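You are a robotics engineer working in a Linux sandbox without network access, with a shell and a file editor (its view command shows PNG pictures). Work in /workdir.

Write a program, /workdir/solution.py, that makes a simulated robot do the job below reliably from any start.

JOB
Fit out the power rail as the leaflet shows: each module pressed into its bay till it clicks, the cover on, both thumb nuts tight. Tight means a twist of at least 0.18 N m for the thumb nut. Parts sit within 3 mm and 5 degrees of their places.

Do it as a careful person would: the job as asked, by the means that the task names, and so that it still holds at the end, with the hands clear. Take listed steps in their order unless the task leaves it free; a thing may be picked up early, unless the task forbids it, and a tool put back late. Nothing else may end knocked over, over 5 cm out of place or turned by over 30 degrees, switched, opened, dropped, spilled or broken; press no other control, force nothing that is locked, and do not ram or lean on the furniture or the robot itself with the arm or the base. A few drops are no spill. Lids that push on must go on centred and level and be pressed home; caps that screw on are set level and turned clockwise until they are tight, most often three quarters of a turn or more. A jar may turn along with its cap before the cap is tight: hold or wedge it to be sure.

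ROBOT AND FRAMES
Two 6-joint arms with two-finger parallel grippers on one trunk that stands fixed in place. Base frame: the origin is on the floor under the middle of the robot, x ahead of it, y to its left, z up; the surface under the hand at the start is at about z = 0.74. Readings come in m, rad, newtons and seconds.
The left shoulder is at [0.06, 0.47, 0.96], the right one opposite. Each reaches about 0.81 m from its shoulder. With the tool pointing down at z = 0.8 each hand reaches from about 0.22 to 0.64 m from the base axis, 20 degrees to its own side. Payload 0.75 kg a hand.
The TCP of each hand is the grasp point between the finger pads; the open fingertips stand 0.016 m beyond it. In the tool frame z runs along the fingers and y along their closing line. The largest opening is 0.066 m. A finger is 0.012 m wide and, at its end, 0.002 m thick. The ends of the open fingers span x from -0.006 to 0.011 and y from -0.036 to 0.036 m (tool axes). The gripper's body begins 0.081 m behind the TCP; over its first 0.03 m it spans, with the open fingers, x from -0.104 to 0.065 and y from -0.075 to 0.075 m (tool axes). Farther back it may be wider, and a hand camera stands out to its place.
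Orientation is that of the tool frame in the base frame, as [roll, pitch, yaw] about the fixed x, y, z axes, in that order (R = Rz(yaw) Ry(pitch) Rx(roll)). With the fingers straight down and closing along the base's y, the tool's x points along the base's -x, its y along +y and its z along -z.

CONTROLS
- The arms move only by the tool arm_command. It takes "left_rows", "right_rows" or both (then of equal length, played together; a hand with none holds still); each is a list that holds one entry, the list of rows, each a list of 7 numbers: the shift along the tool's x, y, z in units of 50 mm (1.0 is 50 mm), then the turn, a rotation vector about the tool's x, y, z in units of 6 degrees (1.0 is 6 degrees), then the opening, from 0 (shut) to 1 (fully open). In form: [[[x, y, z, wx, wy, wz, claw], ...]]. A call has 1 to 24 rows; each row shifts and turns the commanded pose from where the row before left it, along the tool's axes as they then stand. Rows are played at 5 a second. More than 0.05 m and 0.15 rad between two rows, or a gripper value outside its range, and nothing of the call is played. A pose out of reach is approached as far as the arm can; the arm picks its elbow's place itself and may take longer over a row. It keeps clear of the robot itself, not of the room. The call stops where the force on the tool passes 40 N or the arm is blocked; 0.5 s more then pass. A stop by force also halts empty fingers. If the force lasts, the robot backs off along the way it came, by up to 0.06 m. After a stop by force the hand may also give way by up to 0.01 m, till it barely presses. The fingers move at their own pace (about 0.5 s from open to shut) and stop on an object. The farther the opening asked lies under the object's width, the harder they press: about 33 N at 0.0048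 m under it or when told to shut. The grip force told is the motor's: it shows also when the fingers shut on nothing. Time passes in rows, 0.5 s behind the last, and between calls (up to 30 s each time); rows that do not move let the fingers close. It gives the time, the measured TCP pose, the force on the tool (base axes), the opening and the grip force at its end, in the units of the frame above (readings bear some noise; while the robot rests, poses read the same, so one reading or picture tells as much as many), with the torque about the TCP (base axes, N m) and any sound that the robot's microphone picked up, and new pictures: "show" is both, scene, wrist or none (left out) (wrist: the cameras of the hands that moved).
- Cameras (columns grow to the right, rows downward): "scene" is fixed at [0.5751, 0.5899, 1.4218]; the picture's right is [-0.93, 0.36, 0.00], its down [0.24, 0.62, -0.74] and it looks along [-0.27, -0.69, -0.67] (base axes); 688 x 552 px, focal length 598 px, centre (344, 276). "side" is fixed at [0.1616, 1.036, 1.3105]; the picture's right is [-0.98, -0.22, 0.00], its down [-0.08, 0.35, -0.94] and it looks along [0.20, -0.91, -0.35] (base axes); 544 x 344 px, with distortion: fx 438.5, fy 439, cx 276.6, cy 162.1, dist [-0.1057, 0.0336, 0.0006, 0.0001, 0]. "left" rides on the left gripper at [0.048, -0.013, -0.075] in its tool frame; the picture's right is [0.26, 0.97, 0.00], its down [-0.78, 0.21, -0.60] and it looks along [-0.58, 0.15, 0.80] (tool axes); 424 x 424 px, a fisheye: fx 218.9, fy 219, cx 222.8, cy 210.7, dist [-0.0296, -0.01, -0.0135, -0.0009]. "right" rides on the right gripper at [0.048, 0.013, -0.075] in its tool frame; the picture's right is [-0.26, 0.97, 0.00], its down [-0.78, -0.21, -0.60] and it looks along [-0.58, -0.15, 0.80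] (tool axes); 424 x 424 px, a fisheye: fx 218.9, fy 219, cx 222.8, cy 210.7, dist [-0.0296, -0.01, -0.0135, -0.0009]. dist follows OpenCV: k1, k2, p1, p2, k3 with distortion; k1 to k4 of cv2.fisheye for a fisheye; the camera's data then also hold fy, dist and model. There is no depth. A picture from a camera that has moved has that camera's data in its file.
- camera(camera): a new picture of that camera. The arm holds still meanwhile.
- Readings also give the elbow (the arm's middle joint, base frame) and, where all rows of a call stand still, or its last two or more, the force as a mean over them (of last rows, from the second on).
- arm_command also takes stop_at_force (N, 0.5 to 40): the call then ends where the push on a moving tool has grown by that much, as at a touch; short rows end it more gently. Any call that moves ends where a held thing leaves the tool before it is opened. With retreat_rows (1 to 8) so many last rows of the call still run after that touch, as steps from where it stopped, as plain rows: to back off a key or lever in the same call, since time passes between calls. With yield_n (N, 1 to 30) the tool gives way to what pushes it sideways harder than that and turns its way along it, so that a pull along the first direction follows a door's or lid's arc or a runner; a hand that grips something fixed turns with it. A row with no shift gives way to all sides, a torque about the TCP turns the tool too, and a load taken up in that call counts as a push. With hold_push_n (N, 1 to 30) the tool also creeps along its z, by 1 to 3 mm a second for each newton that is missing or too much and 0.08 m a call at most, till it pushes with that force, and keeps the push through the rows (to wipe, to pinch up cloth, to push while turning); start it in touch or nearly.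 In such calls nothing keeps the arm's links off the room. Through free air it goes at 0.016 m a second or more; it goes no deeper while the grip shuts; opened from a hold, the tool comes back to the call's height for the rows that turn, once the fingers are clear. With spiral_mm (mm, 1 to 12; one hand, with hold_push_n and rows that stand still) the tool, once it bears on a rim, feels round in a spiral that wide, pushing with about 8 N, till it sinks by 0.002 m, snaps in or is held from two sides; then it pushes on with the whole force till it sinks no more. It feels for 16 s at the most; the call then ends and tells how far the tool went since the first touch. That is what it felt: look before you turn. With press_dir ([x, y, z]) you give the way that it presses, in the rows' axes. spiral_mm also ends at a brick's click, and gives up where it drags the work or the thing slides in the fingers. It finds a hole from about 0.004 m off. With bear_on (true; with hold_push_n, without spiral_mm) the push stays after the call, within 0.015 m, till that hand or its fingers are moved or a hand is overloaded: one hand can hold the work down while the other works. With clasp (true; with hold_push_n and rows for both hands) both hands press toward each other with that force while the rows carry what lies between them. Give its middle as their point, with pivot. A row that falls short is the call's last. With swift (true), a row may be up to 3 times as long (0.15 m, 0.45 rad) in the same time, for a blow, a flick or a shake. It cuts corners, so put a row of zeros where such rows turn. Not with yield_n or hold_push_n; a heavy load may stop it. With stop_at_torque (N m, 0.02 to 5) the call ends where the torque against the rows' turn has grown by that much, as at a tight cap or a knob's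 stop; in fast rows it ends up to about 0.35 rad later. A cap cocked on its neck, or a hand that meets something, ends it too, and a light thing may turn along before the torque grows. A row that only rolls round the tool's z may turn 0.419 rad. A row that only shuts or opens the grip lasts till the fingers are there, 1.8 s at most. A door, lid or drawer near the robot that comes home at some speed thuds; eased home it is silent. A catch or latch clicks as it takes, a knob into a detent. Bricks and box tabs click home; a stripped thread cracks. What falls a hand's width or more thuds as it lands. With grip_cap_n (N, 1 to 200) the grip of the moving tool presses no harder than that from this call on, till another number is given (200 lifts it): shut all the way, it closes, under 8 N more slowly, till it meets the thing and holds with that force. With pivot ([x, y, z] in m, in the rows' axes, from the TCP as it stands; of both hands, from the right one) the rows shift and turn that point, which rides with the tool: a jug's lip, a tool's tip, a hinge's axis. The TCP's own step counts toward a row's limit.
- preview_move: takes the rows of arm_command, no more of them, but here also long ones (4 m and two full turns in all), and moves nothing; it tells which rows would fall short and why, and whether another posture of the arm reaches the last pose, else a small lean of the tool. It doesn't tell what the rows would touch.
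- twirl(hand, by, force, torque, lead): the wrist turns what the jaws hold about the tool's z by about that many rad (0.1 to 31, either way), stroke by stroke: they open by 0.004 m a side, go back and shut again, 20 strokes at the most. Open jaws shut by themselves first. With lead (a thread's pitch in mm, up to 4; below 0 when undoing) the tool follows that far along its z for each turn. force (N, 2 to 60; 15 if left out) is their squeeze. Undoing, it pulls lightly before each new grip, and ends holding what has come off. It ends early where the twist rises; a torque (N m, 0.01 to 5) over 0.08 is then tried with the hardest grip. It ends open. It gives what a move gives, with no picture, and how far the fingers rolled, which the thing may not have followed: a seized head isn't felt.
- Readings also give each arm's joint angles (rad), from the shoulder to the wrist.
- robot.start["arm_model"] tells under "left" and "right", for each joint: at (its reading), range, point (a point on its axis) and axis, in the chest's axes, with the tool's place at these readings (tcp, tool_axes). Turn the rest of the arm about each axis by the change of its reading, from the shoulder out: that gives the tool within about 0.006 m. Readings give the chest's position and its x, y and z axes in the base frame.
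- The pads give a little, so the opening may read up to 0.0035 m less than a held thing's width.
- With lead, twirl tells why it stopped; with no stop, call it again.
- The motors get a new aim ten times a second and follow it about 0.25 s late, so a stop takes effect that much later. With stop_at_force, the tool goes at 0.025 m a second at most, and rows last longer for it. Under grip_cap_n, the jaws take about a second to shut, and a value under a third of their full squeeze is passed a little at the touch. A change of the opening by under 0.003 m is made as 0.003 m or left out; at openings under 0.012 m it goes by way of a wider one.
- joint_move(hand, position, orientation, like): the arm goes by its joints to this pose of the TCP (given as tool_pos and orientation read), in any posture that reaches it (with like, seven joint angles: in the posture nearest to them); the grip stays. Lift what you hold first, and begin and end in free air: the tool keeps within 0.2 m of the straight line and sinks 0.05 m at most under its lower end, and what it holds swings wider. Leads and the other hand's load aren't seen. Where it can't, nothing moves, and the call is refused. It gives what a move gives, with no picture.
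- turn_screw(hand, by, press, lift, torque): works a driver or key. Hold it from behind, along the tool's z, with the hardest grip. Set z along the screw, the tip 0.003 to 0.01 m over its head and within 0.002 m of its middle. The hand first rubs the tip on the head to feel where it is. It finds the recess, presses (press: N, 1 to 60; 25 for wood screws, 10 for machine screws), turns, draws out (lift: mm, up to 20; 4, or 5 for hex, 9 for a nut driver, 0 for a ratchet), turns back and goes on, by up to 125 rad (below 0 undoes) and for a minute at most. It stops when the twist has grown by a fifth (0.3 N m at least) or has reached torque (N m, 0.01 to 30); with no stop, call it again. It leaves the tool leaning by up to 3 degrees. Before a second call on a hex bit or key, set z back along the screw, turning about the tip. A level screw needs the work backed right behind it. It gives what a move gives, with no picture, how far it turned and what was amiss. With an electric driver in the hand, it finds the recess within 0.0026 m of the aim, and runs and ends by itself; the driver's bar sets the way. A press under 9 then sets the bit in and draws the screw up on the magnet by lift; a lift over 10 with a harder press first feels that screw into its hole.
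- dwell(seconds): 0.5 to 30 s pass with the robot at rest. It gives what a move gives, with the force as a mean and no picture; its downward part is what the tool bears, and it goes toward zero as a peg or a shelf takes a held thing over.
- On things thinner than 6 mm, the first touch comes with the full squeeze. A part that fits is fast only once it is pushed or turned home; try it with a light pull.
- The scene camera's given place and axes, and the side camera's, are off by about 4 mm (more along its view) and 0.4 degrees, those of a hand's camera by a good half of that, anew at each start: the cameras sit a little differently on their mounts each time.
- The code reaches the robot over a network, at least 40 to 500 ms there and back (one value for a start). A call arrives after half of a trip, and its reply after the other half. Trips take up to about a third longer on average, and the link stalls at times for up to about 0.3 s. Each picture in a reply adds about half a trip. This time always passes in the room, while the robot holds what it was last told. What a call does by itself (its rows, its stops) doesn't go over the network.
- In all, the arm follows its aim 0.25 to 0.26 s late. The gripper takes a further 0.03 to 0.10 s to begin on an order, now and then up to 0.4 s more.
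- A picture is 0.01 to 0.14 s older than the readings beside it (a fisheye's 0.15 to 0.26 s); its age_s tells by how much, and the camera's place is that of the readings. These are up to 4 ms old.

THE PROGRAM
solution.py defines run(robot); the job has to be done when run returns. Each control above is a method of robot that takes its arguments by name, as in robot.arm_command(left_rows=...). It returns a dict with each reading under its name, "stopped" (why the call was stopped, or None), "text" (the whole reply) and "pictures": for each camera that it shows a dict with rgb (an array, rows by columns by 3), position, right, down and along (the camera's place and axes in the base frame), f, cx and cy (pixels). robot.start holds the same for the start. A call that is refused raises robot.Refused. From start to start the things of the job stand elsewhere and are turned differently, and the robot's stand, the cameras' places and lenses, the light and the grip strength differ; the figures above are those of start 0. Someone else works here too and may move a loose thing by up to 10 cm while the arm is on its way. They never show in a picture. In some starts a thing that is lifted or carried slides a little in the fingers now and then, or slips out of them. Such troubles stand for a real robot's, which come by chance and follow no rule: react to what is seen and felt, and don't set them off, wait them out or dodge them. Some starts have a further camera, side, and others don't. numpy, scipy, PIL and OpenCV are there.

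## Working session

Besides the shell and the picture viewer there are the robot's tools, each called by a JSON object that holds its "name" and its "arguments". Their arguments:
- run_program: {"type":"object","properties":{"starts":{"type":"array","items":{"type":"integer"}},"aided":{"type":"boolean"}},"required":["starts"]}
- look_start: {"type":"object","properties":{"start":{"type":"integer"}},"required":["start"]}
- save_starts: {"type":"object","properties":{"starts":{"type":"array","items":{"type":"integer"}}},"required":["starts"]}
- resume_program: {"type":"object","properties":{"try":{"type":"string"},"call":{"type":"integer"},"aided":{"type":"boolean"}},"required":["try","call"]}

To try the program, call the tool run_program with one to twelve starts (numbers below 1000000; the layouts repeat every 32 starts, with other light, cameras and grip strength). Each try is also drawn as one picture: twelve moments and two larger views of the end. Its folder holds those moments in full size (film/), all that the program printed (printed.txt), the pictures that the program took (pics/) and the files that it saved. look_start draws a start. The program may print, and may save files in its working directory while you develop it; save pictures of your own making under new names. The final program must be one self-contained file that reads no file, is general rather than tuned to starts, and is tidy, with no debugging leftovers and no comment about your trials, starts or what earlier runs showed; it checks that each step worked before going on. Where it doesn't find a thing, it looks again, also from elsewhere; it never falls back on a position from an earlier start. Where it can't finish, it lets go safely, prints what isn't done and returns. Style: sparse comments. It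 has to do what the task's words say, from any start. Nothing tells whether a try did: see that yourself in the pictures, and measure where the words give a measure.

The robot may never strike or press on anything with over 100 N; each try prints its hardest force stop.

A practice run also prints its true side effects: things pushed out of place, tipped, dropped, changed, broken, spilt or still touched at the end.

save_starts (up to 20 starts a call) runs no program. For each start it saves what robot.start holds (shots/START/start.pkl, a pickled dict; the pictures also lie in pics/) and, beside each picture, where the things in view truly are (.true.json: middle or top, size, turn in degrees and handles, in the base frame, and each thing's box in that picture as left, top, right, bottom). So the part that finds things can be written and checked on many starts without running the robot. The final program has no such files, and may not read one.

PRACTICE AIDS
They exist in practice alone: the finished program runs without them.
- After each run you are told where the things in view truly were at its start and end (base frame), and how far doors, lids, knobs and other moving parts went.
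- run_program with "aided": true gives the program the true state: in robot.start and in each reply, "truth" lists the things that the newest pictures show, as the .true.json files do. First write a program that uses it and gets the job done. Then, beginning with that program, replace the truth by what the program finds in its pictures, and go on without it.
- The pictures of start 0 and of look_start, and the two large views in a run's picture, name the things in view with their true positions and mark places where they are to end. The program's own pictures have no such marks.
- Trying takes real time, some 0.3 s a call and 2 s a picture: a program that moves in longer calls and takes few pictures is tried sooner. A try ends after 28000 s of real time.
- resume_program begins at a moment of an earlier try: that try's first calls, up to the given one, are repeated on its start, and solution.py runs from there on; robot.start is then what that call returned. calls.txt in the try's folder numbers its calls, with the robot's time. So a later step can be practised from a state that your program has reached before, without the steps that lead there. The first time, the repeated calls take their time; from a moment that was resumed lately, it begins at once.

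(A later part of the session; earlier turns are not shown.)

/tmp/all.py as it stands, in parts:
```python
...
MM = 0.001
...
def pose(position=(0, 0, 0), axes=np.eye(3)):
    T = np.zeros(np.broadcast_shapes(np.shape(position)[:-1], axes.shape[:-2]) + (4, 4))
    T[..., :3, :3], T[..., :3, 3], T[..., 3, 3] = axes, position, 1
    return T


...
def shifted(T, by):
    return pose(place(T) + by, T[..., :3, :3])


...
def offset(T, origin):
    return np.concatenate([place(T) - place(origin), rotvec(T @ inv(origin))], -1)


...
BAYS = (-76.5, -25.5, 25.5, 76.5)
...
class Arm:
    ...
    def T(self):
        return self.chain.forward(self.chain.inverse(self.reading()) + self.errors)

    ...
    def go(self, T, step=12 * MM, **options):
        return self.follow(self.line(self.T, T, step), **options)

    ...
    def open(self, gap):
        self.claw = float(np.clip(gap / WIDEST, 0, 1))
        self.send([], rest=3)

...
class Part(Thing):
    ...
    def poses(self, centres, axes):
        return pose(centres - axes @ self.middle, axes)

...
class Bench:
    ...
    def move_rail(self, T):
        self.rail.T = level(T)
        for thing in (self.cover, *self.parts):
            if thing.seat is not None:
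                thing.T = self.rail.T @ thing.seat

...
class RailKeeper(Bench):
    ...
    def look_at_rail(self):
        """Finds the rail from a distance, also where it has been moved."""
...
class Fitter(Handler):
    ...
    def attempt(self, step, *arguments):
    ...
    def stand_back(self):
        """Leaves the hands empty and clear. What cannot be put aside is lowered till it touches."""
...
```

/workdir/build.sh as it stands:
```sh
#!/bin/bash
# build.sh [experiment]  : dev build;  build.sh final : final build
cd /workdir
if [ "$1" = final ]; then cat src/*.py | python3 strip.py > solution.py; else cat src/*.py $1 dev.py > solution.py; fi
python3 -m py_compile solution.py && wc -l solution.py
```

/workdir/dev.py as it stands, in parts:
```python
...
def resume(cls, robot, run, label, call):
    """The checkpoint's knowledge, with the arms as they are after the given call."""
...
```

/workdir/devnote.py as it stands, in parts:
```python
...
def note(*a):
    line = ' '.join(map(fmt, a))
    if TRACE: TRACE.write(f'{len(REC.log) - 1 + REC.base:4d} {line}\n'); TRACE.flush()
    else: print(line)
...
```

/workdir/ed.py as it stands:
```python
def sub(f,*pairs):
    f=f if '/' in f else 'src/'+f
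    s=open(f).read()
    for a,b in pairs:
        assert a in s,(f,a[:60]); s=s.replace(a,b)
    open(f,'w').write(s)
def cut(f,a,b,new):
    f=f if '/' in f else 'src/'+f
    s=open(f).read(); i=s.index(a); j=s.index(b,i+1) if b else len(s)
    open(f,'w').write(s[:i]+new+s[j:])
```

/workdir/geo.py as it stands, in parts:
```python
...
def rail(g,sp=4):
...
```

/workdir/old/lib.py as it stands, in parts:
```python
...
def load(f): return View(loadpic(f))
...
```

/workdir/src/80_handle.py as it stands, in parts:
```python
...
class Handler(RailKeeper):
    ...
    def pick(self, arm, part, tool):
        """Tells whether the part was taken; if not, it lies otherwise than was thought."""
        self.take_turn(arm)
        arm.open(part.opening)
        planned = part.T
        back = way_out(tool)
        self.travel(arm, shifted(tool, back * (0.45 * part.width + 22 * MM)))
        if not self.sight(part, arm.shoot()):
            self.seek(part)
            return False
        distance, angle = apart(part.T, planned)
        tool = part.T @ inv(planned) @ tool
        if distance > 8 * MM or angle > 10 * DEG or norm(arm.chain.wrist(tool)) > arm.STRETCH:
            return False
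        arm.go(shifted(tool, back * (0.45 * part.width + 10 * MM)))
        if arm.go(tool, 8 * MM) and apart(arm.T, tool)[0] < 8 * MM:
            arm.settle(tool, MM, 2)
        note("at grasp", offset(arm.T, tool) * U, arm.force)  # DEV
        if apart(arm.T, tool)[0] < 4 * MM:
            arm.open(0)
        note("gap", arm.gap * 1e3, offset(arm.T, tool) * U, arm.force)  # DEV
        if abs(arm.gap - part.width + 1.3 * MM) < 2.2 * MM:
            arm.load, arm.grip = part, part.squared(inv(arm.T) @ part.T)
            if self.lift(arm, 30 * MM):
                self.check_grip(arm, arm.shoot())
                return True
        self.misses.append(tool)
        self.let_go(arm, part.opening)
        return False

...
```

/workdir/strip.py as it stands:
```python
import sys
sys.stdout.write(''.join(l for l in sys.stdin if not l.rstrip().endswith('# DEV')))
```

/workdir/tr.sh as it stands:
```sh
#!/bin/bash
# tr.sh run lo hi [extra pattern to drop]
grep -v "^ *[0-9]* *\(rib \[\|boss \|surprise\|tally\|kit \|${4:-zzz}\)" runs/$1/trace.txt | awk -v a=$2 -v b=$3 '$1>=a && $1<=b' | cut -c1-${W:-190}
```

```bash
cd /workdir && cat > t.py <<'E'
from ed import *
sub('80_handle.py',
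('''        note("gap", arm.gap * 1e3, offset(arm.T, tool) * U, arm.force)  # DEV
''','''        note("gap", arm.gap * 1e3, offset(arm.T, tool) * U, arm.force)  # DEV
        on_rib = isinstance(part, Module) and 0.8 * MM < arm.gap - part.width < 2.5 * MM
        if on_rib:
            arm.open(part.opening)
            arm.go(shifted(arm.T, part.T[:3, 2] * 2.5 * MM))
            arm.open(0)
            note("   off the rib", arm.gap * 1e3, offset(arm.T, tool) * U, arm.force)  # DEV
'''))
E
python t.py; cat > exp/t1.py <<'E'


def run(robot):
    late = robot.start['clock'] > 0 and abs(robot.start['clock'] - pickle.load(open('/workdir/runs/033_start106/log.pkl', 'rb'))[209][2]['clock']) < 3
    call = 209 if late else 123
    f = resume(Fitter, robot, '033_start106', 'survey', call)
    red = [p for p in f.parts if p.name == 'red module'][0]
    if late:
        red.seat = pose(np.array([BAYS[0], 0, 24]) * MM)
        f.move_rail(f.rail.T)
    else:
        red.T = red.poses(np.array([0.5246, 0.0747, 0.8119]), f.rail.T[:3, :3])
    f.look_at_rail()
    f.attempt(f.fit_module, 'red', BAYS[0])
    f.stand_back()
E
./build.sh exp/t1.py; grep -n "^ *12[2-4]\|^ *209" runs/033_start106/calls.txt | cut -c1-120
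```

```text
2423 solution.py
122:122 233.9 s arm_command
123:123 236.0 s arm_command
124:124 237.3 s arm_command
209:209 392.3 s arm_command
```

{"name": "resume_program", "arguments": {"try": "033_start106", "call": 123}}

```text
start 106: the program ran to its end; ended at 347 s after 65 calls; force stops 0; side effects: none; picture: runs/034_start106/film.png
truly, at the start (base frame, m): rail cover middle [0.435, 0.015, 0.766], turned -90.0 degrees; red switch module middle [0.478, -0.281, 0.773], turned -175.0 degrees; white mains module middle [0.496, 0.273, 0.773], turned 27.0 degrees; white mains module middle [0.572, -0.247, 0.773], turned -174.0 degrees; blue charging module middle [0.571, 0.294, 0.773], turned -121.0 degrees; thumb nut middle [0.365, 0.229, 0.753], turned -97.0 degrees; thumb nut middle [0.614, -0.182, 0.753], turned -83.0 degrees; power rail board middle [0.493, 0.015, 0.751], turned -90.0 degrees; power rail middle [0.553, 0.015, 0.781], turned -90.0 degrees
truly, at the end (base frame, m): rail cover middle [0.428, 0.014, 0.766], turned -87.0 degrees; red switch module middle [0.554, 0.092, 0.782], turned -90.0 degrees; white mains module middle [0.496, 0.273, 0.773], turned 27.0 degrees; white mains module middle [0.572, -0.247, 0.773], turned -174.0 degrees; blue charging module middle [0.571, 0.294, 0.773], turned -121.0 degrees; thumb nut middle [0.365, 0.229, 0.753], turned -97.0 degrees; thumb nut middle [0.443, -0.205, 0.758], turned 164.0 degrees; purple cutting middle [0.394, -0.472, 0.794], turned 170.0 degrees; filler cap middle [0.408, -0.392, 0.748], turned 90.0 degrees; green cutting middle [0.46, -0.472, 0.794], turned 90.0 degrees; gauge cap middle [0.483, -0.392, 0.766], turned 90.0 degrees; purple cutting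 middle [0.526, -0.472, 0.794], turned -110.0 degrees; cutting block middle [0.493, -0.472, 0.75], turned -90.0 degrees; green cutting middle [0.592, -0.472, 0.794], turned -30.0 degrees; plant dome middle [0.583, -0.592, 0.786], turned 90.0 degrees; propagator deck middle [0.388, -0.712, 0.753], turned -90.0 degrees
calls 65 pictures 11 real 107 in calls 100 cpu 7 clock 346.6
```

{"name": "resume_program", "arguments": {"try": "033_start106", "call": 209}}

```text
start 106: the program ran to its end; ended at 480 s after 50 calls; force stops 0; side effects: none; picture: runs/035_start106/film.png
truly, at the start (base frame, m): rail cover middle [0.435, 0.015, 0.766], turned -90.0 degrees; red switch module middle [0.478, -0.281, 0.773], turned -175.0 degrees; white mains module middle [0.496, 0.273, 0.773], turned 27.0 degrees; white mains module middle [0.572, -0.247, 0.773], turned -174.0 degrees; blue charging module middle [0.571, 0.294, 0.773], turned -121.0 degrees; thumb nut middle [0.365, 0.229, 0.753], turned -97.0 degrees; thumb nut middle [0.614, -0.182, 0.753], turned -83.0 degrees; power rail board middle [0.493, 0.015, 0.751], turned -90.0 degrees; power rail middle [0.553, 0.015, 0.781], turned -90.0 degrees
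truly, at the end (base frame, m): rail cover middle [0.428, 0.014, 0.766], turned -87.0 degrees; red switch module middle [0.553, 0.092, 0.782], turned -90.0 degrees; white mains module middle [0.496, 0.273, 0.773], turned 27.0 degrees; white mains module middle [0.572, -0.247, 0.773], turned -174.0 degrees; blue charging module middle [0.571, 0.294, 0.773], turned -121.0 degrees; thumb nut middle [0.365, 0.229, 0.753], turned -97.0 degrees; thumb nut middle [0.443, -0.205, 0.758], turned 164.0 degrees; purple cutting middle [0.394, -0.472, 0.794], turned 170.0 degrees; filler cap middle [0.408, -0.392, 0.748], turned 90.0 degrees; green cutting middle [0.46, -0.472, 0.794], turned 90.0 degrees; gauge cap middle [0.483, -0.392, 0.766], turned 90.0 degrees; purple cutting middle [0.526, -0.472, 0.794], turned -110.0 degrees; cutting block middle [0.493, -0.472, 0.75], turned -90.0 degrees; green cutting middle [0.592, -0.472, 0.794], turned -30.0 degrees; plant dome middle [0.583, -0.592, 0.786], turned 90.0 degrees; propagator deck middle [0.388, -0.712, 0.753], turned -90.0 degrees
calls 50 pictures 8 real 77 in calls 73 cpu 5 clock 479.5
```

```bash
cd /workdir && W=150 ./tr.sh 034_start106 0 999 "step\|start \[\|moved \[\|push" | head -40; echo; W=150 ./tr.sh 035_start106 0 999 "step\|start \[\|moved \[\|push" | head -40; ./build.sh final; cp solution.py /tmp/final_a.py; grep -n "note\|keep(\|checkpoint\|\bU\b\|show(" solution.py; awk 'length>130' solution.py | wc -l; python -m pyflakes solution.py 2>&1 | head
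```

```text
 125 rail from afar 0.82 0.80 334.69 [0.34 -0.15 -0.53 -0.13 -0.53 0.38]
 127 sight red module 0.00 0.00 0 contrast -0.01 (524.6 74.7 811.9 tilt 0.0 yaw -90.7) moved [0.00 0.00 0.00]
 127 SEEK red module
 129 red module candidate [495.6 42.3 773.0] 1 0.78 0.74 71.31 0.91 (494.5 46.9 774.1 tilt 89.7 yaw -101.6)
 131 sight red module 0.68 0.63 84.60 contrast 1.10 (497.1 49.4 776.2 tilt 89.1 yaw -101.7) moved [2.61 2.56 2.04]
 131 plan red module left 3.24 lean 40.00 closing [1.00 -0.00 0.00] rests 1409 
 134 sight red module 0.82 0.76 74.73 contrast 0.74 (496.3 50.3 770.9 tilt 90.0 yaw -101.1) moved [-0.82 0.82 -5.27]
 138 at grasp [0.51 0.15 1.15 -0.23 -0.17 0.12] [-2.30 2.80 2.10]
 139 gap 43.90 [0.71 -0.25 1.26 -0.15 -0.12 0.10] [-2.69 3.68 4.56]
 140    lift [-0.89 0.32 30.0 0.14 0.02 -0.10] [4.80 -4.90 -4.90]
 141 grip 0.87 0.88 66.39 [1.41 0.10 -0.61 0.06 -0.01 0.22] [0.05 -0.00 -0.04 0.01 0.04 -0.00] gap 43.90
 141 next inf 3.08
 144 put down (428.5 231.0 772.2 tilt 0.2 yaw 119.4) [0.10 -0.85 1.38 -0.26 -0.18 -0.31] [-4.70 4.20 8.10]
 147 plan red module left 0.08 lean 30.00 closing [1.00 -0.00 0.00] rests 528 
 150 sight red module 0.79 0.76 94.06 contrast 0.81 (428.7 227.4 772.9 tilt 0.7 yaw 118.9) moved [0.24 -3.60 0.75]
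 154 at grasp [0.68 -0.97 0.48 -0.21 0.10 0.15] [-1.10 -0.20 1.80]
 155 gap 43.90 [0.68 -0.87 0.28 -0.20 0.18 0.12] [-4.23 1.86 2.12]
 156    lift [0.49 -0.11 27.3 0.20 0.09 0.31] [-1.50 0.20 -4.00]
 157 grip 0.78 0.78 69.25 [0.42 0.11 -0.86 0.07 0.13 -0.09] [0.05 -0.01 0.01 0.00 0.08 0.00] gap 43.90
 157 next 0.00 3.08
 161 grip 0.51 0.77 68.22 [0.33 -0.16 0.20 -0.01 -0.04 0.09] [2.70 0.05 3.22 -0.01 6.18 0.00] gap 43.90
 161 rail 0.87 0.82 138.77 [-0.55 0.35 1.27 -0.13 -0.10 -0.35]
 167    end [-0.34 1.14 -9.01 0.02 -0.15 -0.01] [-6.10 6.70 3.40]
 168 grip 0.73 0.77 67.64 [-0.41 0.07 0.25 -0.01 -0.09 -0.05] [-0.51 0.02 -0.22 -0.02 -0.99 0.01] gap 43.90
 168    corners [-9.45 -9.51 -9.30 -9.36]
 171 fingertips left 0.14 70.00 20.00
 174 rail 0.77 0.70 383.98 [-0.98 -0.15 0.11 -0.09 0.29 0.07]
 174 in bay 0.75 99.29 [-0.07 0.40 16.0 -2.42 -0.03 0.04]
 182   TEXT heard: snap
 185    lift [-0.03 0.61 40.1 -0.05 -0.07 0.31] [3.20 -2.20 -1.50]

 211 rail from afar 0.88 0.87 404.79 [-0.30 -0.20 -0.10 -0.02 -0.40 0.11]
 213 sight red module 0.76 0.76 98.48 contrast 1.07 (553.8 84.5 800.5 tilt 9.0 yaw 179.8) moved [0.39 -2.68 4.57]
 213 plan red module left 0.20 lean 50.00 closing [-1.00 0.00 0.00] rests 524 
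 216 sight red module 0.74 0.61 102.16 contrast 1.10 (553.9 83.2 801.8 tilt 8.8 yaw -180.0) moved [0.04 -1.27 1.26]
 216 plan red module left 0.19 lean 40.00 closing [-0.00 -1.00 0.00] rests 524 
 220 sight red module 0.74 0.72 95.47 contrast 0.67 (553.6 85.5 800.8 tilt 10.4 yaw 0.2) moved [-0.31 2.30 -0.92]
 224 at grasp [-1.24 0.82 -0.06 0.15 -0.13 0.01] [5.60 -5.80 -2.70]
 225 gap 43.90 [-1.76 0.42 0.34 0.05 -0.18 0.06] [0.95 -0.61 -0.54]
 226    lift [-0.21 1.31 26.1 0.46 0.29 0.11] [0.50 0.00 -3.40]
 227 grip 0.67 0.72 69.93 [0.35 -0.08 -0.84 -0.31 0.23 0.13] [1.87 -0.06 1.04 0.08 3.12 -0.05] gap 43.90
 227 next 0.00 3.08
 232 grip 0.66 0.76 68.47 [0.58 0.04 0.13 0.07 0.99 -0.03] [1.39 -0.14 0.78 0.03 2.17 -0.10] gap 43.90
 232 rail 0.88 0.83 249.05 [0.31 -0.28 2.21 -0.19 -0.16 0.46]
 238    end [0.64 0.58 -7.56 0.31 -0.12 0.26] [-4.70 2.00 2.40]
 239 grip 0.75 0.74 68.02 [0.20 0.02 -0.07 -0.00 0.12 0.01] [0.07 0.01 0.07 0.01 0.14 -0.03] gap 43.90
 239    corners [-7.60 -7.35 -7.41 -7.16]
 242 fingertips left 0.15 70.00 20.00
 245 rail 0.76 0.69 394.32 [-1.46 0.56 -1.85 0.04 0.34 -0.23]
 245 in bay 0.78 98.85 [0.36 0.38 17.8 -0.52 1.17 -0.13]
 253   TEXT heard: snap
 256    lift [-0.91 1.03 38.2 0.04 0.21 0.08] [-1.20 0.70 -4.50]
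2285 solution.py
4
python3.13: No module named pyflakes
```

```bash
cd /workdir && cp -r src /tmp/src_ctx12a && ./build.sh exp/whole.py
```

```text
2409 solution.py
```

{"name": "run_program", "arguments": {"starts": [128,129,131,132,134,137,139,140,141,142,149,150]}}

```text
start 128: the program ran to its end; ended at 1505 s after 839 calls; force stops 0; side effects: none; picture: runs/036_start128/film.png
truly, at the start (base frame, m): rail cover middle [0.435, -0.085, 0.766], turned -90.0 degrees; red switch module middle [0.394, -0.376, 0.773], turned -47.0 degrees; white mains module middle [0.377, 0.174, 0.77], turned 146.0 degrees; white mains module middle [0.583, -0.375, 0.773], turned -79.0 degrees; blue charging module middle [0.418, 0.098, 0.773], turned 93.0 degrees; thumb nut middle [0.553, 0.219, 0.758], turned -28.0 degrees; thumb nut middle [0.488, -0.409, 0.753], turned -177.0 degrees; gauge cap middle [0.483, -0.492, 0.766], turned 90.0 degrees; filler cap middle [0.408, -0.492, 0.748], turned 90.0 degrees; power rail middle [0.553, -0.085, 0.781], turned -90.0 degrees; power rail board middle [0.493, -0.085, 0.751], turned -90.0 degrees; green cutting middle [0.46, -0.572, 0.794], turned 90.0 degrees; purple cutting middle [0.394, -0.572, 0.794], turned 170.0 degrees; purple cutting middle [0.526, -0.572, 0.794], turned -110.0 degrees; green cutting middle [0.592, -0.572, 0.794], turned -30.0 degrees; cutting block middle [0.493, -0.572, 0.75], turned -90.0 degrees
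truly, at the end (base frame, m): rail cover middle [0.552, -0.087, 0.8], turned -91.0 degrees; red switch module middle [0.555, -0.01, 0.781], turned -91.0 degrees; white mains module middle [0.554, -0.061, 0.781], turned -91.0 degrees; white mains module middle [0.553, -0.112, 0.781], turned -91.0 degrees; blue charging module middle [0.552, -0.163, 0.781], turned -91.0 degrees; thumb nut middle [0.554, 0.037, 0.812], turned -4.0 degrees; thumb nut middle [0.549, -0.211, 0.812], turned 27.0 degrees; filler cap middle [0.408, -0.492, 0.748], turned 90.0 degrees; purple cutting middle [0.394, -0.572, 0.794], turned 170.0 degrees; gauge cap middle [0.483, -0.492, 0.766], turned 90.0 degrees; green cutting middle [0.46, -0.572, 0.794], turned 90.0 degrees; purple cutting middle [0.526, -0.572, 0.794], turned -110.0 degrees; cutting block middle [0.493, -0.572, 0.75], turned -90.0 degrees; green cutting middle [0.592, -0.572, 0.794], turned -30.0 degrees; teal t-shirt middle [0.499, 0.71, 0.742], its own corners (two of the hem, then the upper outer ends) [[0.239, 0.528, 0.742], [0.239, 0.892, 0.743], [0.626, 0.985, 0.743], [0.626, 0.436, 0.743]], the middle of its top edge [0.723, 0.71, 0.742], 100% lying open; power rail board middle [0.494, -0.086, 0.751], turned -90.0 degrees
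Trying again, as the white module has slid in the fingers.
Trying again, as the cover slipped out.
The modules are home, the cover is on and both thumb nuts are tight.
calls 839 pictures 110 real 1895 in calls 1788 cpu 61 clock 1505.0

start 129: the program ran to its end; ended at 1277 s after 761 calls; force stops 0; side effects: none; picture: runs/036_start129/film.png
truly, at the start (base frame, m): rail cover middle [0.385, -0.035, 0.766], turned -90.0 degrees; red switch module middle [0.471, -0.288, 0.773], turned -153.0 degrees; white mains module middle [0.418, 0.206, 0.773], turned -3.0 degrees; white mains module middle [0.352, -0.301, 0.773], turned 16.0 degrees; blue charging module middle [0.566, 0.192, 0.769], turned 125.0 degrees; thumb nut middle [0.49, 0.288, 0.748], turned -165.0 degrees; thumb nut middle [0.591, -0.292, 0.748], turned 111.0 degrees; power rail board middle [0.443, -0.035, 0.751], turned -90.0 degrees; power rail middle [0.503, -0.035, 0.781], turned -90.0 degrees; filler cap middle [0.358, -0.442, 0.748], turned 90.0 degrees; gauge cap middle [0.433, -0.442, 0.766], turned 90.0 degrees; purple cutting middle [0.344, -0.522, 0.794], turned 170.0 degrees
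truly, at the end (base frame, m): rail cover middle [0.498, -0.031, 0.8], turned -88.0 degrees; red switch module middle [0.496, 0.045, 0.781], turned -88.0 degrees; white mains module middle [0.498, -0.006, 0.781], turned -88.0 degrees; white mains module middle [0.5, -0.057, 0.781], turned -88.0 degrees; blue charging module middle [0.502, -0.108, 0.781], turned -88.0 degrees; thumb nut middle [0.493, 0.093, 0.812], turned -60.0 degrees; thumb nut middle [0.503, -0.155, 0.812], turned -39.0 degrees; purple cutting middle [0.344, -0.522, 0.794], turned 170.0 degrees; filler cap middle [0.358, -0.442, 0.748], turned 90.0 degrees; green cutting middle [0.41, -0.522, 0.794], turned 90.0 degrees; gauge cap middle [0.433, -0.442, 0.766], turned 90.0 degrees; purple cutting middle [0.476, -0.522, 0.794], turned -110.0 degrees; cutting block middle [0.443, -0.522, 0.75], turned -90.0 degrees; green cutting middle [0.542, -0.522, 0.794], turned -30.0 degrees; plant dome middle [0.533, -0.642, 0.786], turned 90.0 degrees; propagator deck middle [0.338, -0.762, 0.753], turned -90.0 degrees
The modules are home, the cover is on and both thumb nuts are tight.
calls 761 pictures 89 real 1601 in calls 1517 cpu 52 clock 1277.2

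start 131: the program ran to its end; ended at 1471 s after 786 calls; force stops 0; side effects: none; picture: runs/036_start131/film.png
truly, at the start (base frame, m): rail cover middle [0.385, -0.035, 0.766], turned -90.0 degrees; red switch module middle [0.485, -0.353, 0.771], turned -116.0 degrees; white mains module middle [0.314, 0.215, 0.768], turned 77.0 degrees; white mains module middle [0.544, -0.225, 0.773], turned -30.0 degrees; blue charging module middle [0.473, 0.183, 0.773], turned 113.0 degrees; thumb nut middle [0.469, 0.268, 0.758], turned -55.0 degrees; thumb nut middle [0.303, -0.328, 0.748], turned 104.0 degrees; power rail middle [0.503, -0.035, 0.781], turned -90.0 degrees; power rail board middle [0.443, -0.035, 0.751], turned -90.0 degrees; gauge cap middle [0.433, -0.442, 0.766], turned 90.0 degrees; filler cap middle [0.358, -0.442, 0.748], turned 90.0 degrees; power rail leaflet middle [0.713, -0.098, 0.873], turned -91.0 degrees; green cutting middle [0.41, -0.522, 0.794], turned 90.0 degrees; purple cutting middle [0.344, -0.522, 0.794], turned 170.0 degrees; purple cutting middle [0.476, -0.522, 0.794], turned -110.0 degrees; cutting block middle [0.443, -0.522, 0.75], turned -90.0 degrees
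truly, at the end (base frame, m): rail cover middle [0.502, -0.037, 0.8], turned -89.0 degrees; red switch module middle [0.502, 0.04, 0.781], turned -89.0 degrees; white mains module middle [0.504, -0.062, 0.781], turned -89.0 degrees; white mains module middle [0.503, -0.011, 0.781], turned -89.0 degrees; blue charging module middle [0.505, -0.113, 0.781], turned -89.0 degrees; thumb nut middle [0.5, 0.087, 0.812], turned 119.0 degrees; thumb nut middle [0.504, -0.161, 0.812], turned 28.0 degrees; purple cutting middle [0.344, -0.522, 0.794], turned 170.0 degrees; filler cap middle [0.358, -0.442, 0.748], turned 90.0 degrees; green cutting middle [0.41, -0.522, 0.794], turned 90.0 degrees; gauge cap middle [0.433, -0.442, 0.766], turned 90.0 degrees; purple cutting middle [0.476, -0.522, 0.794], turned -110.0 degrees; cutting block middle [0.443, -0.522, 0.75], turned -90.0 degrees; green cutting middle [0.542, -0.522, 0.794], turned -30.0 degrees; plant dome middle [0.533, -0.642, 0.786], turned 90.0 degrees; propagator deck middle [0.338, -0.762, 0.753], turned -90.0 degrees
Trying again, as the red module has slid in the fingers.
The modules are home, the cover is on and both thumb nuts are tight.
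calls 786 pictures 99 real 1841 in calls 1739 cpu 55 clock 1470.8

start 132: the program ran to its end; ended at 1652 s after 855 calls; force stops 0; side effects: none; picture: runs/036_start132/film.png
truly, at the start (base frame, m): rail cover middle [0.485, 0.015, 0.766], turned -90.0 degrees; red switch module middle [0.633, -0.203, 0.773], turned -12.0 degrees; white mains module middle [0.502, 0.24, 0.773], turned 7.0 degrees; white mains module middle [0.422, -0.252, 0.769], turned 162.0 degrees; blue charging module middle [0.416, 0.295, 0.769], turned 127.0 degrees; thumb nut middle [0.586, 0.339, 0.748], turned 163.0 degrees; thumb nut middle [0.506, -0.317, 0.753], turned 6.0 degrees; power rail board middle [0.543, 0.015, 0.751], turned -90.0 degrees; power rail middle [0.603, 0.015, 0.781], turned -90.0 degrees; filler cap middle [0.458, -0.392, 0.748], turned 90.0 degrees
truly, at the end (base frame, m): rail cover middle [0.552, 0.003, 0.8], turned -91.0 degrees; red switch module middle [0.555, 0.079, 0.781], turned -91.0 degrees; white mains module middle [0.554, 0.028, 0.781], turned -91.0 degrees; white mains module middle [0.553, -0.023, 0.781], turned -91.0 degrees; blue charging module middle [0.552, -0.074, 0.781], turned -91.0 degrees; thumb nut middle [0.555, 0.127, 0.812], turned -126.0 degrees; thumb nut middle [0.549, -0.121, 0.812], turned 18.0 degrees; purple cutting middle [0.444, -0.472, 0.794], turned 170.0 degrees; filler cap middle [0.458, -0.392, 0.748], turned 90.0 degrees; green cutting middle [0.51, -0.472, 0.794], turned 90.0 degrees; gauge cap middle [0.533, -0.392, 0.766], turned 90.0 degrees; purple cutting middle [0.576, -0.472, 0.794], turned -110.0 degrees; cutting block middle [0.543, -0.472, 0.75], turned -90.0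 degrees; green cutting middle [0.642, -0.472, 0.794], turned -30.0 degrees; propagator deck middle [0.438, -0.712, 0.753], turned -90.0 degrees; plant dome middle [0.633, -0.592, 0.786], turned 90.0 degrees
The modules are home, the cover is on and both thumb nuts are tight.
calls 855 pictures 104 real 2046 in calls 1952 cpu 52 clock 1652.2

start 134: the program ran to its end; ended at 1360 s after 715 calls; force stops 0; side effects: none; picture: runs/036_start134/film.png
truly, at the start (base frame, m): rail cover middle [0.435, 0.015, 0.766], turned -90.0 degrees; red switch module middle [0.401, -0.196, 0.773], turned 166.0 degrees; white mains module middle [0.434, 0.264, 0.773], turned -163.0 degrees; white mains module middle [0.478, -0.268, 0.773], turned -70.0 degrees; blue charging module middle [0.553, 0.301, 0.773], turned -128.0 degrees; thumb nut middle [0.438, 0.205, 0.758], turned 90.0 degrees; thumb nut middle [0.559, -0.253, 0.758], turned -170.0 degrees; power rail board middle [0.493, 0.015, 0.751], turned -90.0 degrees; power rail middle [0.553, 0.015, 0.781], turned -90.0 degrees; filler cap middle [0.408, -0.392, 0.748], turned 90.0 degrees; gauge cap middle [0.483, -0.392, 0.766], turned 90.0 degrees; purple cutting middle [0.394, -0.472, 0.794], turned 170.0 degrees; green cutting middle [0.46, -0.472, 0.794], turned 90.0 degrees
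truly, at the end (base frame, m): rail cover middle [0.552, 0.017, 0.8], turned -90.0 degrees; red switch module middle [0.553, 0.094, 0.781], turned -90.0 degrees; white mains module middle [0.553, 0.043, 0.781], turned -90.0 degrees; white mains module middle [0.553, -0.008, 0.781], turned -90.0 degrees; blue charging module middle [0.554, -0.059, 0.781], turned -90.0 degrees; thumb nut middle [0.552, 0.141, 0.812], turned -32.0 degrees; thumb nut middle [0.552, -0.107, 0.812], turned -157.0 degrees; purple cutting middle [0.394, -0.472, 0.794], turned 170.0 degrees; filler cap middle [0.408, -0.392, 0.748], turned 90.0 degrees; green cutting middle [0.46, -0.472, 0.794], turned 90.0 degrees; gauge cap middle [0.483, -0.392, 0.766], turned 90.0 degrees; purple cutting middle [0.526, -0.472, 0.794], turned -110.0 degrees; cutting block middle [0.493, -0.472, 0.75], turned -90.0 degrees; green cutting middle [0.592, -0.472, 0.794], turned -30.0 degrees; plant dome middle [0.583, -0.592, 0.786], turned 90.0 degrees; propagator deck middle [0.388, -0.712, 0.753], turned -90.0 degrees
The modules are home, the cover is on and both thumb nuts are tight.
calls 715 pictures 94 real 1795 in calls 1702 cpu 49 clock 1360.2

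start 137: the program ran to its end; ended at 1216 s after 733 calls; force stops 1, the hardest at 40 N; side effects: none; picture: runs/036_start137/film.png
truly, at the start (base frame, m): rail cover middle [0.385, -0.035, 0.766], turned -90.0 degrees; red switch module middle [0.411, -0.364, 0.769], turned 8.0 degrees; white mains module middle [0.528, 0.233, 0.773], turned -154.0 degrees; white mains module middle [0.319, -0.261, 0.769], turned 50.0 degrees; blue charging module middle [0.374, 0.25, 0.773], turned 89.0 degrees; thumb nut middle [0.428, 0.23, 0.758], turned -118.0 degrees; thumb nut middle [0.441, -0.039, 0.758], turned -179.0 degrees; power rail board middle [0.443, -0.035, 0.751], turned -90.0 degrees; power rail middle [0.503, -0.035, 0.781], turned -90.0 degrees; power rail leaflet middle [0.683, -0.036, 0.873], turned -90.0 degrees; gauge cap middle [0.433, -0.442, 0.766], turned 90.0 degrees; filler cap middle [0.358, -0.442, 0.748], turned 90.0 degrees
truly, at the end (base frame, m): rail cover middle [0.494, -0.035, 0.8], turned -88.0 degrees; red switch module middle [0.493, 0.042, 0.781], turned -88.0 degrees; white mains module middle [0.495, -0.009, 0.781], turned -88.0 degrees; white mains module middle [0.497, -0.06, 0.781], turned -88.0 degrees; blue charging module middle [0.499, -0.111, 0.781], turned -88.0 degrees; thumb nut middle [0.499, -0.159, 0.812], turned 153.0 degrees; thumb nut middle [0.49, 0.089, 0.812], turned -155.0 degrees; purple cutting middle [0.344, -0.522, 0.794], turned 170.0 degrees; filler cap middle [0.358, -0.442, 0.748], turned 90.0 degrees; green cutting middle [0.41, -0.522, 0.794], turned 90.0 degrees; gauge cap middle [0.433, -0.442, 0.766], turned 90.0 degrees; purple cutting middle [0.476,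 -0.522, 0.794], turned -110.0 degrees; cutting block middle [0.443, -0.522, 0.75], turned -90.0 degrees; green cutting middle [0.542, -0.522, 0.794], turned -30.0 degrees; plant dome middle [0.533, -0.642, 0.786], turned 90.0 degrees; propagator deck middle [0.338, -0.762, 0.753], turned -90.0 degrees
The modules are home, the cover is on and both thumb nuts are tight.
calls 733 pictures 90 real 1629 in calls 1525 cpu 51 clock 1215.7

start 139: the program ran to its end; ended at 1158 s after 680 calls; force stops 0; side effects: none; picture: runs/036_start139/film.png
truly, at the start (base frame, m): rail cover middle [0.435, -0.135, 0.766], turned -90.0 degrees; red switch module middle [0.593, -0.328, 0.773], turned -133.0 degrees; white mains module middle [0.517, 0.08, 0.773], turned -109.0 degrees; white mains module middle [0.399, -0.351, 0.773], turned 48.0 degrees; blue charging module middle [0.432, 0.058, 0.773], turned -6.0 degrees; thumb nut middle [0.583, 0.146, 0.758], turned -48.0 degrees; thumb nut middle [0.503, -0.316, 0.758], turned -156.0 degrees; power rail board middle [0.493, -0.135, 0.751], turned -90.0 degrees; power rail middle [0.553, -0.135, 0.781], turned -90.0 degrees
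truly, at the end (base frame, m): rail cover middle [0.554, -0.139, 0.8], turned -91.0 degrees; red switch module middle [0.556, -0.063, 0.781], turned -91.0 degrees; white mains module middle [0.555, -0.114, 0.781], turned -91.0 degrees; white mains module middle [0.555, -0.165, 0.781], turned -91.0 degrees; blue charging module middle [0.554, -0.216, 0.781], turned -91.0 degrees; thumb nut middle [0.556, -0.016, 0.812], turned -99.0 degrees; thumb nut middle [0.552, -0.264, 0.812], turned -77.0 degrees; filler cap middle [0.408, -0.542, 0.748], turned 90.0 degrees; purple cutting middle [0.394, -0.622, 0.794], turned 170.0 degrees; gauge cap middle [0.483, -0.542, 0.766], turned 90.0 degrees; green cutting middle [0.46, -0.622, 0.794], turned 90.0 degrees; purple cutting middle [0.526, -0.622, 0.794], turned -110.0 degrees; cutting block middle [0.493, -0.622, 0.75], turned -90.0 degrees; teal t-shirt middle [0.499, 0.66, 0.742], its own corners (two of the hem, then the upper outer ends) [[0.239, 0.478, 0.742], [0.239, 0.842, 0.743], [0.626, 0.935, 0.743], [0.626, 0.386, 0.743]], the middle of its top edge [0.723, 0.66, 0.742], 100% lying open; power rail board middle [0.494, -0.137, 0.751], turned -90.0 degrees; green cutting middle [0.592, -0.622, 0.794], turned -30.0 degrees
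Trying again, as the thumb nut slipped out.
The modules are home, the cover is on and both thumb nuts are tight.
calls 680 pictures 101 real 1483 in calls 1392 cpu 52 clock 1158.0

start 140: the program ran to its end; ended at 191 s after 90 calls; force stops 0; side effects: none; picture: runs/036_start140/film.png
truly, at the start (base frame, m): rail cover middle [0.435, -0.035, 0.766], turned -90.0 degrees; red switch module middle [0.521, -0.295, 0.773], turned -85.0 degrees; white mains module middle [0.407, 0.2, 0.773], turned 179.0 degrees; white mains module middle [0.397, -0.366, 0.768], turned 163.0 degrees; blue charging module middle [0.581, 0.238, 0.773], turned 121.0 degrees; thumb nut middle [0.423, 0.256, 0.758], turned -48.0 degrees; thumb nut middle [0.375, -0.135, 0.748], turned 14.0 degrees; power rail board middle [0.493, -0.035, 0.751], turned -90.0 degrees; power rail middle [0.553, -0.035, 0.781], turned -90.0 degrees; filler cap middle [0.408, -0.442, 0.748], turned 90.0 degrees; power rail leaflet middle [0.736, -0.051, 0.873], turned -91.0 degrees; gauge cap middle [0.483, -0.442, 0.766], turned 90.0 degrees
truly, at the end (base frame, m): rail cover middle [0.435, -0.035, 0.766], turned -90.0 degrees; red switch module middle [0.521, -0.295, 0.773], turned -85.0 degrees; white mains module middle [0.407, 0.2, 0.773], turned 179.0 degrees; white mains module middle [0.397, -0.366, 0.768], turned 163.0 degrees; blue charging module middle [0.581, 0.238, 0.773], turned 121.0 degrees; thumb nut middle [0.423, 0.256, 0.758], turned -48.0 degrees; thumb nut middle [0.375, -0.135, 0.748], turned 14.0 degrees; purple cutting middle [0.394, -0.522, 0.794], turned 170.0 degrees; filler cap middle [0.408, -0.442, 0.748], turned 90.0 degrees;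 green cutting middle [0.46, -0.522, 0.794], turned 90.0 degrees; gauge cap middle [0.483, -0.442, 0.766], turned 90.0 degrees; purple cutting middle [0.526, -0.522, 0.794], turned -110.0 degrees; cutting block middle [0.493, -0.522, 0.75], turned -90.0 degrees; green cutting middle [0.592, -0.522, 0.794], turned -30.0 degrees; plant dome middle [0.583, -0.642, 0.786], turned 90.0 degrees; propagator deck middle [0.388, -0.762, 0.753], turned -90.0 degrees
Trying again, as no hand can bring the red module to its place.
Trying again, as no hand can bring the red module to its place.
Trying again, as no hand can bring the red module to its place.
Trying again, as no hand can bring the red module to its place.
Trying again, as no hand can bring the red module to its place.
Trying again, as no hand can bring the red module to its place.
Trying again, as no hand can bring the red module to its place.
Stopped, as no hand can bring the red module to its place. Not done: the red module of bay 1, the white module of bay 2, the white module of bay 3, the blue module of bay 4, the cover, the left thumb nut, the right thumb nut.
calls 90 pictures 29 real 221 in calls 133 cpu 41 clock 190.9

start 141: the program ran to its end; ended at 1214 s after 686 calls; force stops 0; side effects: none; picture: runs/036_start141/film.png
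truly, at the start (base frame, m): rail cover middle [0.385, 0.065, 0.766], turned -90.0 degrees; red switch module middle [0.572, -0.191, 0.768], turned -162.0 degrees; white mains module middle [0.53, 0.294, 0.773], turned -64.0 degrees; white mains module middle [0.415, -0.181, 0.773], turned 77.0 degrees; blue charging module middle [0.437, 0.368, 0.773], turned 97.0 degrees; thumb nut middle [0.427, 0.268, 0.758], turned -19.0 degrees; thumb nut middle [0.488, -0.255, 0.75], turned 81.0 degrees; power rail board middle [0.443, 0.065, 0.751], turned -90.0 degrees; power rail middle [0.503, 0.065, 0.781], turned -90.0 degrees; gauge cap middle [0.433, -0.342, 0.766], turned 90.0 degrees; filler cap middle [0.358, -0.342, 0.748], turned 90.0 degrees; purple cutting middle [0.344, -0.422, 0.794], turned 170.0 degrees; green cutting middle [0.41, -0.422, 0.794], turned 90.0 degrees; purple cutting middle [0.476, -0.422, 0.794], turned -110.0 degrees; cutting block middle [0.443, -0.422, 0.75], turned -90.0 degrees
truly, at the end (base frame, m): rail cover middle [0.496, 0.064, 0.8], turned -92.0 degrees; red switch module middle [0.5, 0.141, 0.781], turned -92.0 degrees; white mains module middle [0.499, 0.09, 0.781], turned -92.0 degrees; white mains module middle [0.497, 0.039, 0.781], turned -92.0 degrees; blue charging module middle [0.495, -0.012, 0.781], turned -92.0 degrees; thumb nut middle [0.501, 0.188, 0.812], turned 86.0 degrees; thumb nut middle [0.492, -0.06, 0.812], turned 50.0 degrees; purple cutting middle [0.344, -0.422, 0.794], turned 170.0 degrees; green cutting middle [0.41, -0.422, 0.794], turned 90.0 degrees; filler cap middle [0.358, -0.342, 0.748], turned 90.0 degrees; gauge cap middle [0.433, -0.342, 0.766], turned 90.0 degrees; purple cutting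 middle [0.476, -0.422, 0.794], turned -110.0 degrees; cutting block middle [0.443, -0.422, 0.75], turned -90.0 degrees; green cutting middle [0.542, -0.422, 0.794], turned -30.0 degrees; plant dome middle [0.533, -0.542, 0.786], turned 90.0 degrees; propagator deck middle [0.338, -0.662, 0.753], turned -90.0 degrees
The modules are home, the cover is on and both thumb nuts are tight.
calls 686 pictures 89 real 1623 in calls 1534 cpu 47 clock 1213.7

start 142: the program ran to its end; ended at 141 s after 70 calls; force stops 0; side effects: none; picture: runs/036_start142/film.png
truly, at the start (base frame, m): rail cover middle [0.435, 0.065, 0.766], turned -90.0 degrees; red switch module middle [0.621, -0.17, 0.768], turned -104.0 degrees; white mains module middle [0.459, 0.251, 0.773], turned -105.0 degrees; white mains module middle [0.424, -0.158, 0.773], turned -168.0 degrees; blue charging module middle [0.515, 0.352, 0.773], turned 24.0 degrees; thumb nut middle [0.442, 0.326, 0.758], turned -67.0 degrees; thumb nut middle [0.516, -0.167, 0.758], turned -170.0 degrees; power rail board middle [0.493, 0.065, 0.751], turned -90.0 degrees; power rail middle [0.553, 0.065, 0.781], turned -90.0 degrees; filler cap middle [0.408, -0.342, 0.748], turned 90.0 degrees; gauge cap middle [0.483, -0.342, 0.766], turned 90.0 degrees; purple cutting middle [0.394, -0.422, 0.794], turned 170.0 degrees; purple cutting middle [0.526, -0.422, 0.794], turned -110.0 degrees; power rail leaflet middle [0.779, 0.006, 0.873], turned -89.0 degrees
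truly, at the end (base frame, m): rail cover middle [0.435, 0.065, 0.766], turned -90.0 degrees; red switch module middle [0.355, -0.005, 0.764], turned -92.0 degrees; white mains module middle [0.459, 0.251, 0.773], turned -105.0 degrees; white mains module middle [0.424, -0.158, 0.773], turned -168.0 degrees; blue charging module middle [0.515, 0.352, 0.773], turned 24.0 degrees; thumb nut middle [0.442, 0.326, 0.758], turned -67.0 degrees; thumb nut middle [0.516, -0.167, 0.758], turned -170.0 degrees; purple cutting middle [0.394, -0.422, 0.794], turned 170.0 degrees; green cutting middle [0.46, -0.422, 0.794], turned 90.0 degrees; filler cap middle [0.408, -0.342, 0.748], turned 90.0 degrees; gauge cap middle [0.483, -0.342, 0.766], turned 90.0 degrees; purple cutting middle [0.526, -0.422, 0.794], turned -110.0 degrees; cutting block middle [0.493, -0.422, 0.75], turned -90.0 degrees; green cutting middle [0.592, -0.422, 0.794], turned -30.0 degrees; propagator deck middle [0.388, -0.662, 0.753], turned -90.0 degrees; plant dome middle [0.583, -0.542, 0.786], turned 90.0 degrees
Trying again, as the right hand was stopped on its way.
Trying again, as the right hand was stopped on its way.
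Trying again, as the right hand was stopped on its way.
Trying again, as the right hand was stopped on its way.
Trying again, as the right hand was stopped on its way.
Trying again, as the right hand was stopped on its way.
Trying again, as the right hand was stopped on its way.
Stopped, as the right hand was stopped on its way. Not done: the red module of bay 1, the white module of bay 2, the white module of bay 3, the blue module of bay 4, the cover, the left thumb nut, the right thumb nut.
calls 70 pictures 15 real 177 in calls 110 cpu 25 clock 140.5

start 149: the program ran to its end; ended at 1212 s after 773 calls; force stops 0; side effects: none; picture: runs/036_start149/film.png
truly, at the start (base frame, m): rail cover middle [0.485, 0.015, 0.766], turned -90.0 degrees; red switch module middle [0.673, -0.206, 0.768], turned -97.0 degrees; white mains module middle [0.604, 0.252, 0.773], turned -75.0 degrees; white mains module middle [0.423, -0.19, 0.77], turned 53.0 degrees; blue charging module middle [0.48, 0.292, 0.773], turned -32.0 degrees; thumb nut middle [0.55, 0.31, 0.758], turned 88.0 degrees; thumb nut middle [0.604, -0.241, 0.758], turned 177.0 degrees; propagator deck middle [0.438, -0.712, 0.753], turned -90.0 degrees; propagator trough middle [0.533, -0.712, 0.77], turned -90.0 degrees; purple cutting middle [0.444, -0.472, 0.794], turned 170.0 degrees; green cutting middle [0.51, -0.472, 0.794], turned 90.0 degrees; plant dome middle [0.633, -0.672, 0.786], turned 90.0 degrees; power rail board middle [0.543, 0.015, 0.751], turned -90.0 degrees; plant dome middle [0.633, -0.592, 0.786], turned 90.0 degrees; wick pot middle [0.426, -0.952, 0.76], turned 90.0 degrees; purple cutting middle [0.576, -0.472, 0.794], turned -110.0 degrees
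truly, at the end (base frame, m): rail cover middle [0.57, -0.001, 0.8], turned -91.0 degrees; red switch module middle [0.573, 0.075, 0.781], turned -91.0 degrees; white mains module middle [0.572, 0.024, 0.781], turned -91.0 degrees; white mains module middle [0.571, -0.027, 0.781], turned -91.0 degrees; blue charging module middle [0.57, -0.078, 0.781], turned -91.0 degrees; thumb nut middle [0.573, 0.123, 0.812], turned 69.0 degrees; thumb nut middle [0.567, -0.125, 0.812], turned -127.0 degrees; purple cutting middle [0.444, -0.472, 0.794], turned 170.0 degrees; filler cap middle [0.458, -0.392, 0.748], turned 90.0 degrees; green cutting middle [0.51, -0.472, 0.794], turned 90.0 degrees; gauge cap middle [0.533, -0.392, 0.766], turned 90.0 degrees; purple cutting middle [0.576, -0.472, 0.794], turned -110.0 degrees; cutting block middle [0.543, -0.472, 0.75], turned -90.0 degrees; green cutting middle [0.642, -0.472, 0.794], turned -30.0 degrees; propagator deck middle [0.438, -0.712, 0.753], turned -90.0 degrees; plant dome middle [0.633, -0.592, 0.786], turned 90.0 degrees
The modules are home, the cover is on and both thumb nuts are tight.
calls 773 pictures 99 real 1598 in calls 1508 cpu 50 clock 1211.9

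start 150: the program ran to its end; ended at 1753 s after 948 calls; force stops 0; side effects: none; picture: runs/036_start150/film.png
truly, at the start (base frame, m): rail cover middle [0.485, -0.135, 0.766], turned -90.0 degrees; red switch module middle [0.611, -0.431, 0.773], turned 161.0 degrees; white mains module middle [0.448, 0.104, 0.773], turned -69.0 degrees; white mains module middle [0.46, -0.353, 0.773], turned 143.0 degrees; blue charging module middle [0.516, 0.193, 0.769], turned -113.0 degrees; thumb nut middle [0.61, 0.138, 0.758], turned 34.0 degrees; thumb nut middle [0.576, -0.337, 0.758], turned -152.0 degrees; teal t-shirt middle [0.549, 0.66, 0.742], its own corners (two of the hem, then the upper outer ends) [[0.289, 0.478, 0.742], [0.289, 0.842, 0.743], [0.676, 0.935, 0.743], [0.676, 0.386, 0.743]], the middle of its top edge [0.773, 0.66, 0.742], 100% lying open; power rail board middle [0.543, -0.135, 0.751], turned -90.0 degrees; power rail middle [0.603, -0.135, 0.781], turned -90.0 degrees; filler cap middle [0.458, -0.542, 0.748], turned 90.0 degrees
truly, at the end (base frame, m): rail cover middle [0.591, -0.132, 0.8], turned -89.0 degrees; red switch module middle [0.591, -0.055, 0.781], turned -89.0 degrees; white mains module middle [0.593, -0.157, 0.781], turned -89.0 degrees; white mains module middle [0.592, -0.106, 0.781], turned -89.0 degrees; blue charging module middle [0.593, -0.208, 0.781], turned -89.0 degrees; thumb nut middle [0.589, -0.008, 0.812], turned -74.0 degrees; thumb nut middle [0.593, -0.256, 0.812], turned 38.0 degrees; filler cap middle [0.458, -0.542, 0.748], turned 90.0 degrees; purple cutting middle [0.444, -0.622, 0.794], turned 170.0 degrees; gauge cap middle [0.533, -0.542, 0.766], turned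 90.0 degrees; green cutting middle [0.51, -0.622, 0.794], turned 90.0 degrees; purple cutting middle [0.576, -0.622, 0.794], turned -110.0 degrees; cutting block middle [0.543, -0.622, 0.75], turned -90.0 degrees; teal t-shirt middle [0.549, 0.66, 0.742], its own corners (two of the hem, then the upper outer ends) [[0.289, 0.478, 0.742], [0.289, 0.842, 0.743], [0.676, 0.935, 0.743], [0.676, 0.386, 0.743]], the middle of its top edge [0.773, 0.66, 0.742], 100% lying open; power rail board middle [0.545, -0.133, 0.751], turned -90.0 degrees; power rail middle [0.591, -0.132, 0.781], turned -89.0 degrees
Trying again, as the white module has slid in the fingers.
The modules are home, the cover is on and both thumb nuts are tight.
calls 948 pictures 123 real 2137 in calls 2039 cpu 56 clock 1752.4
```

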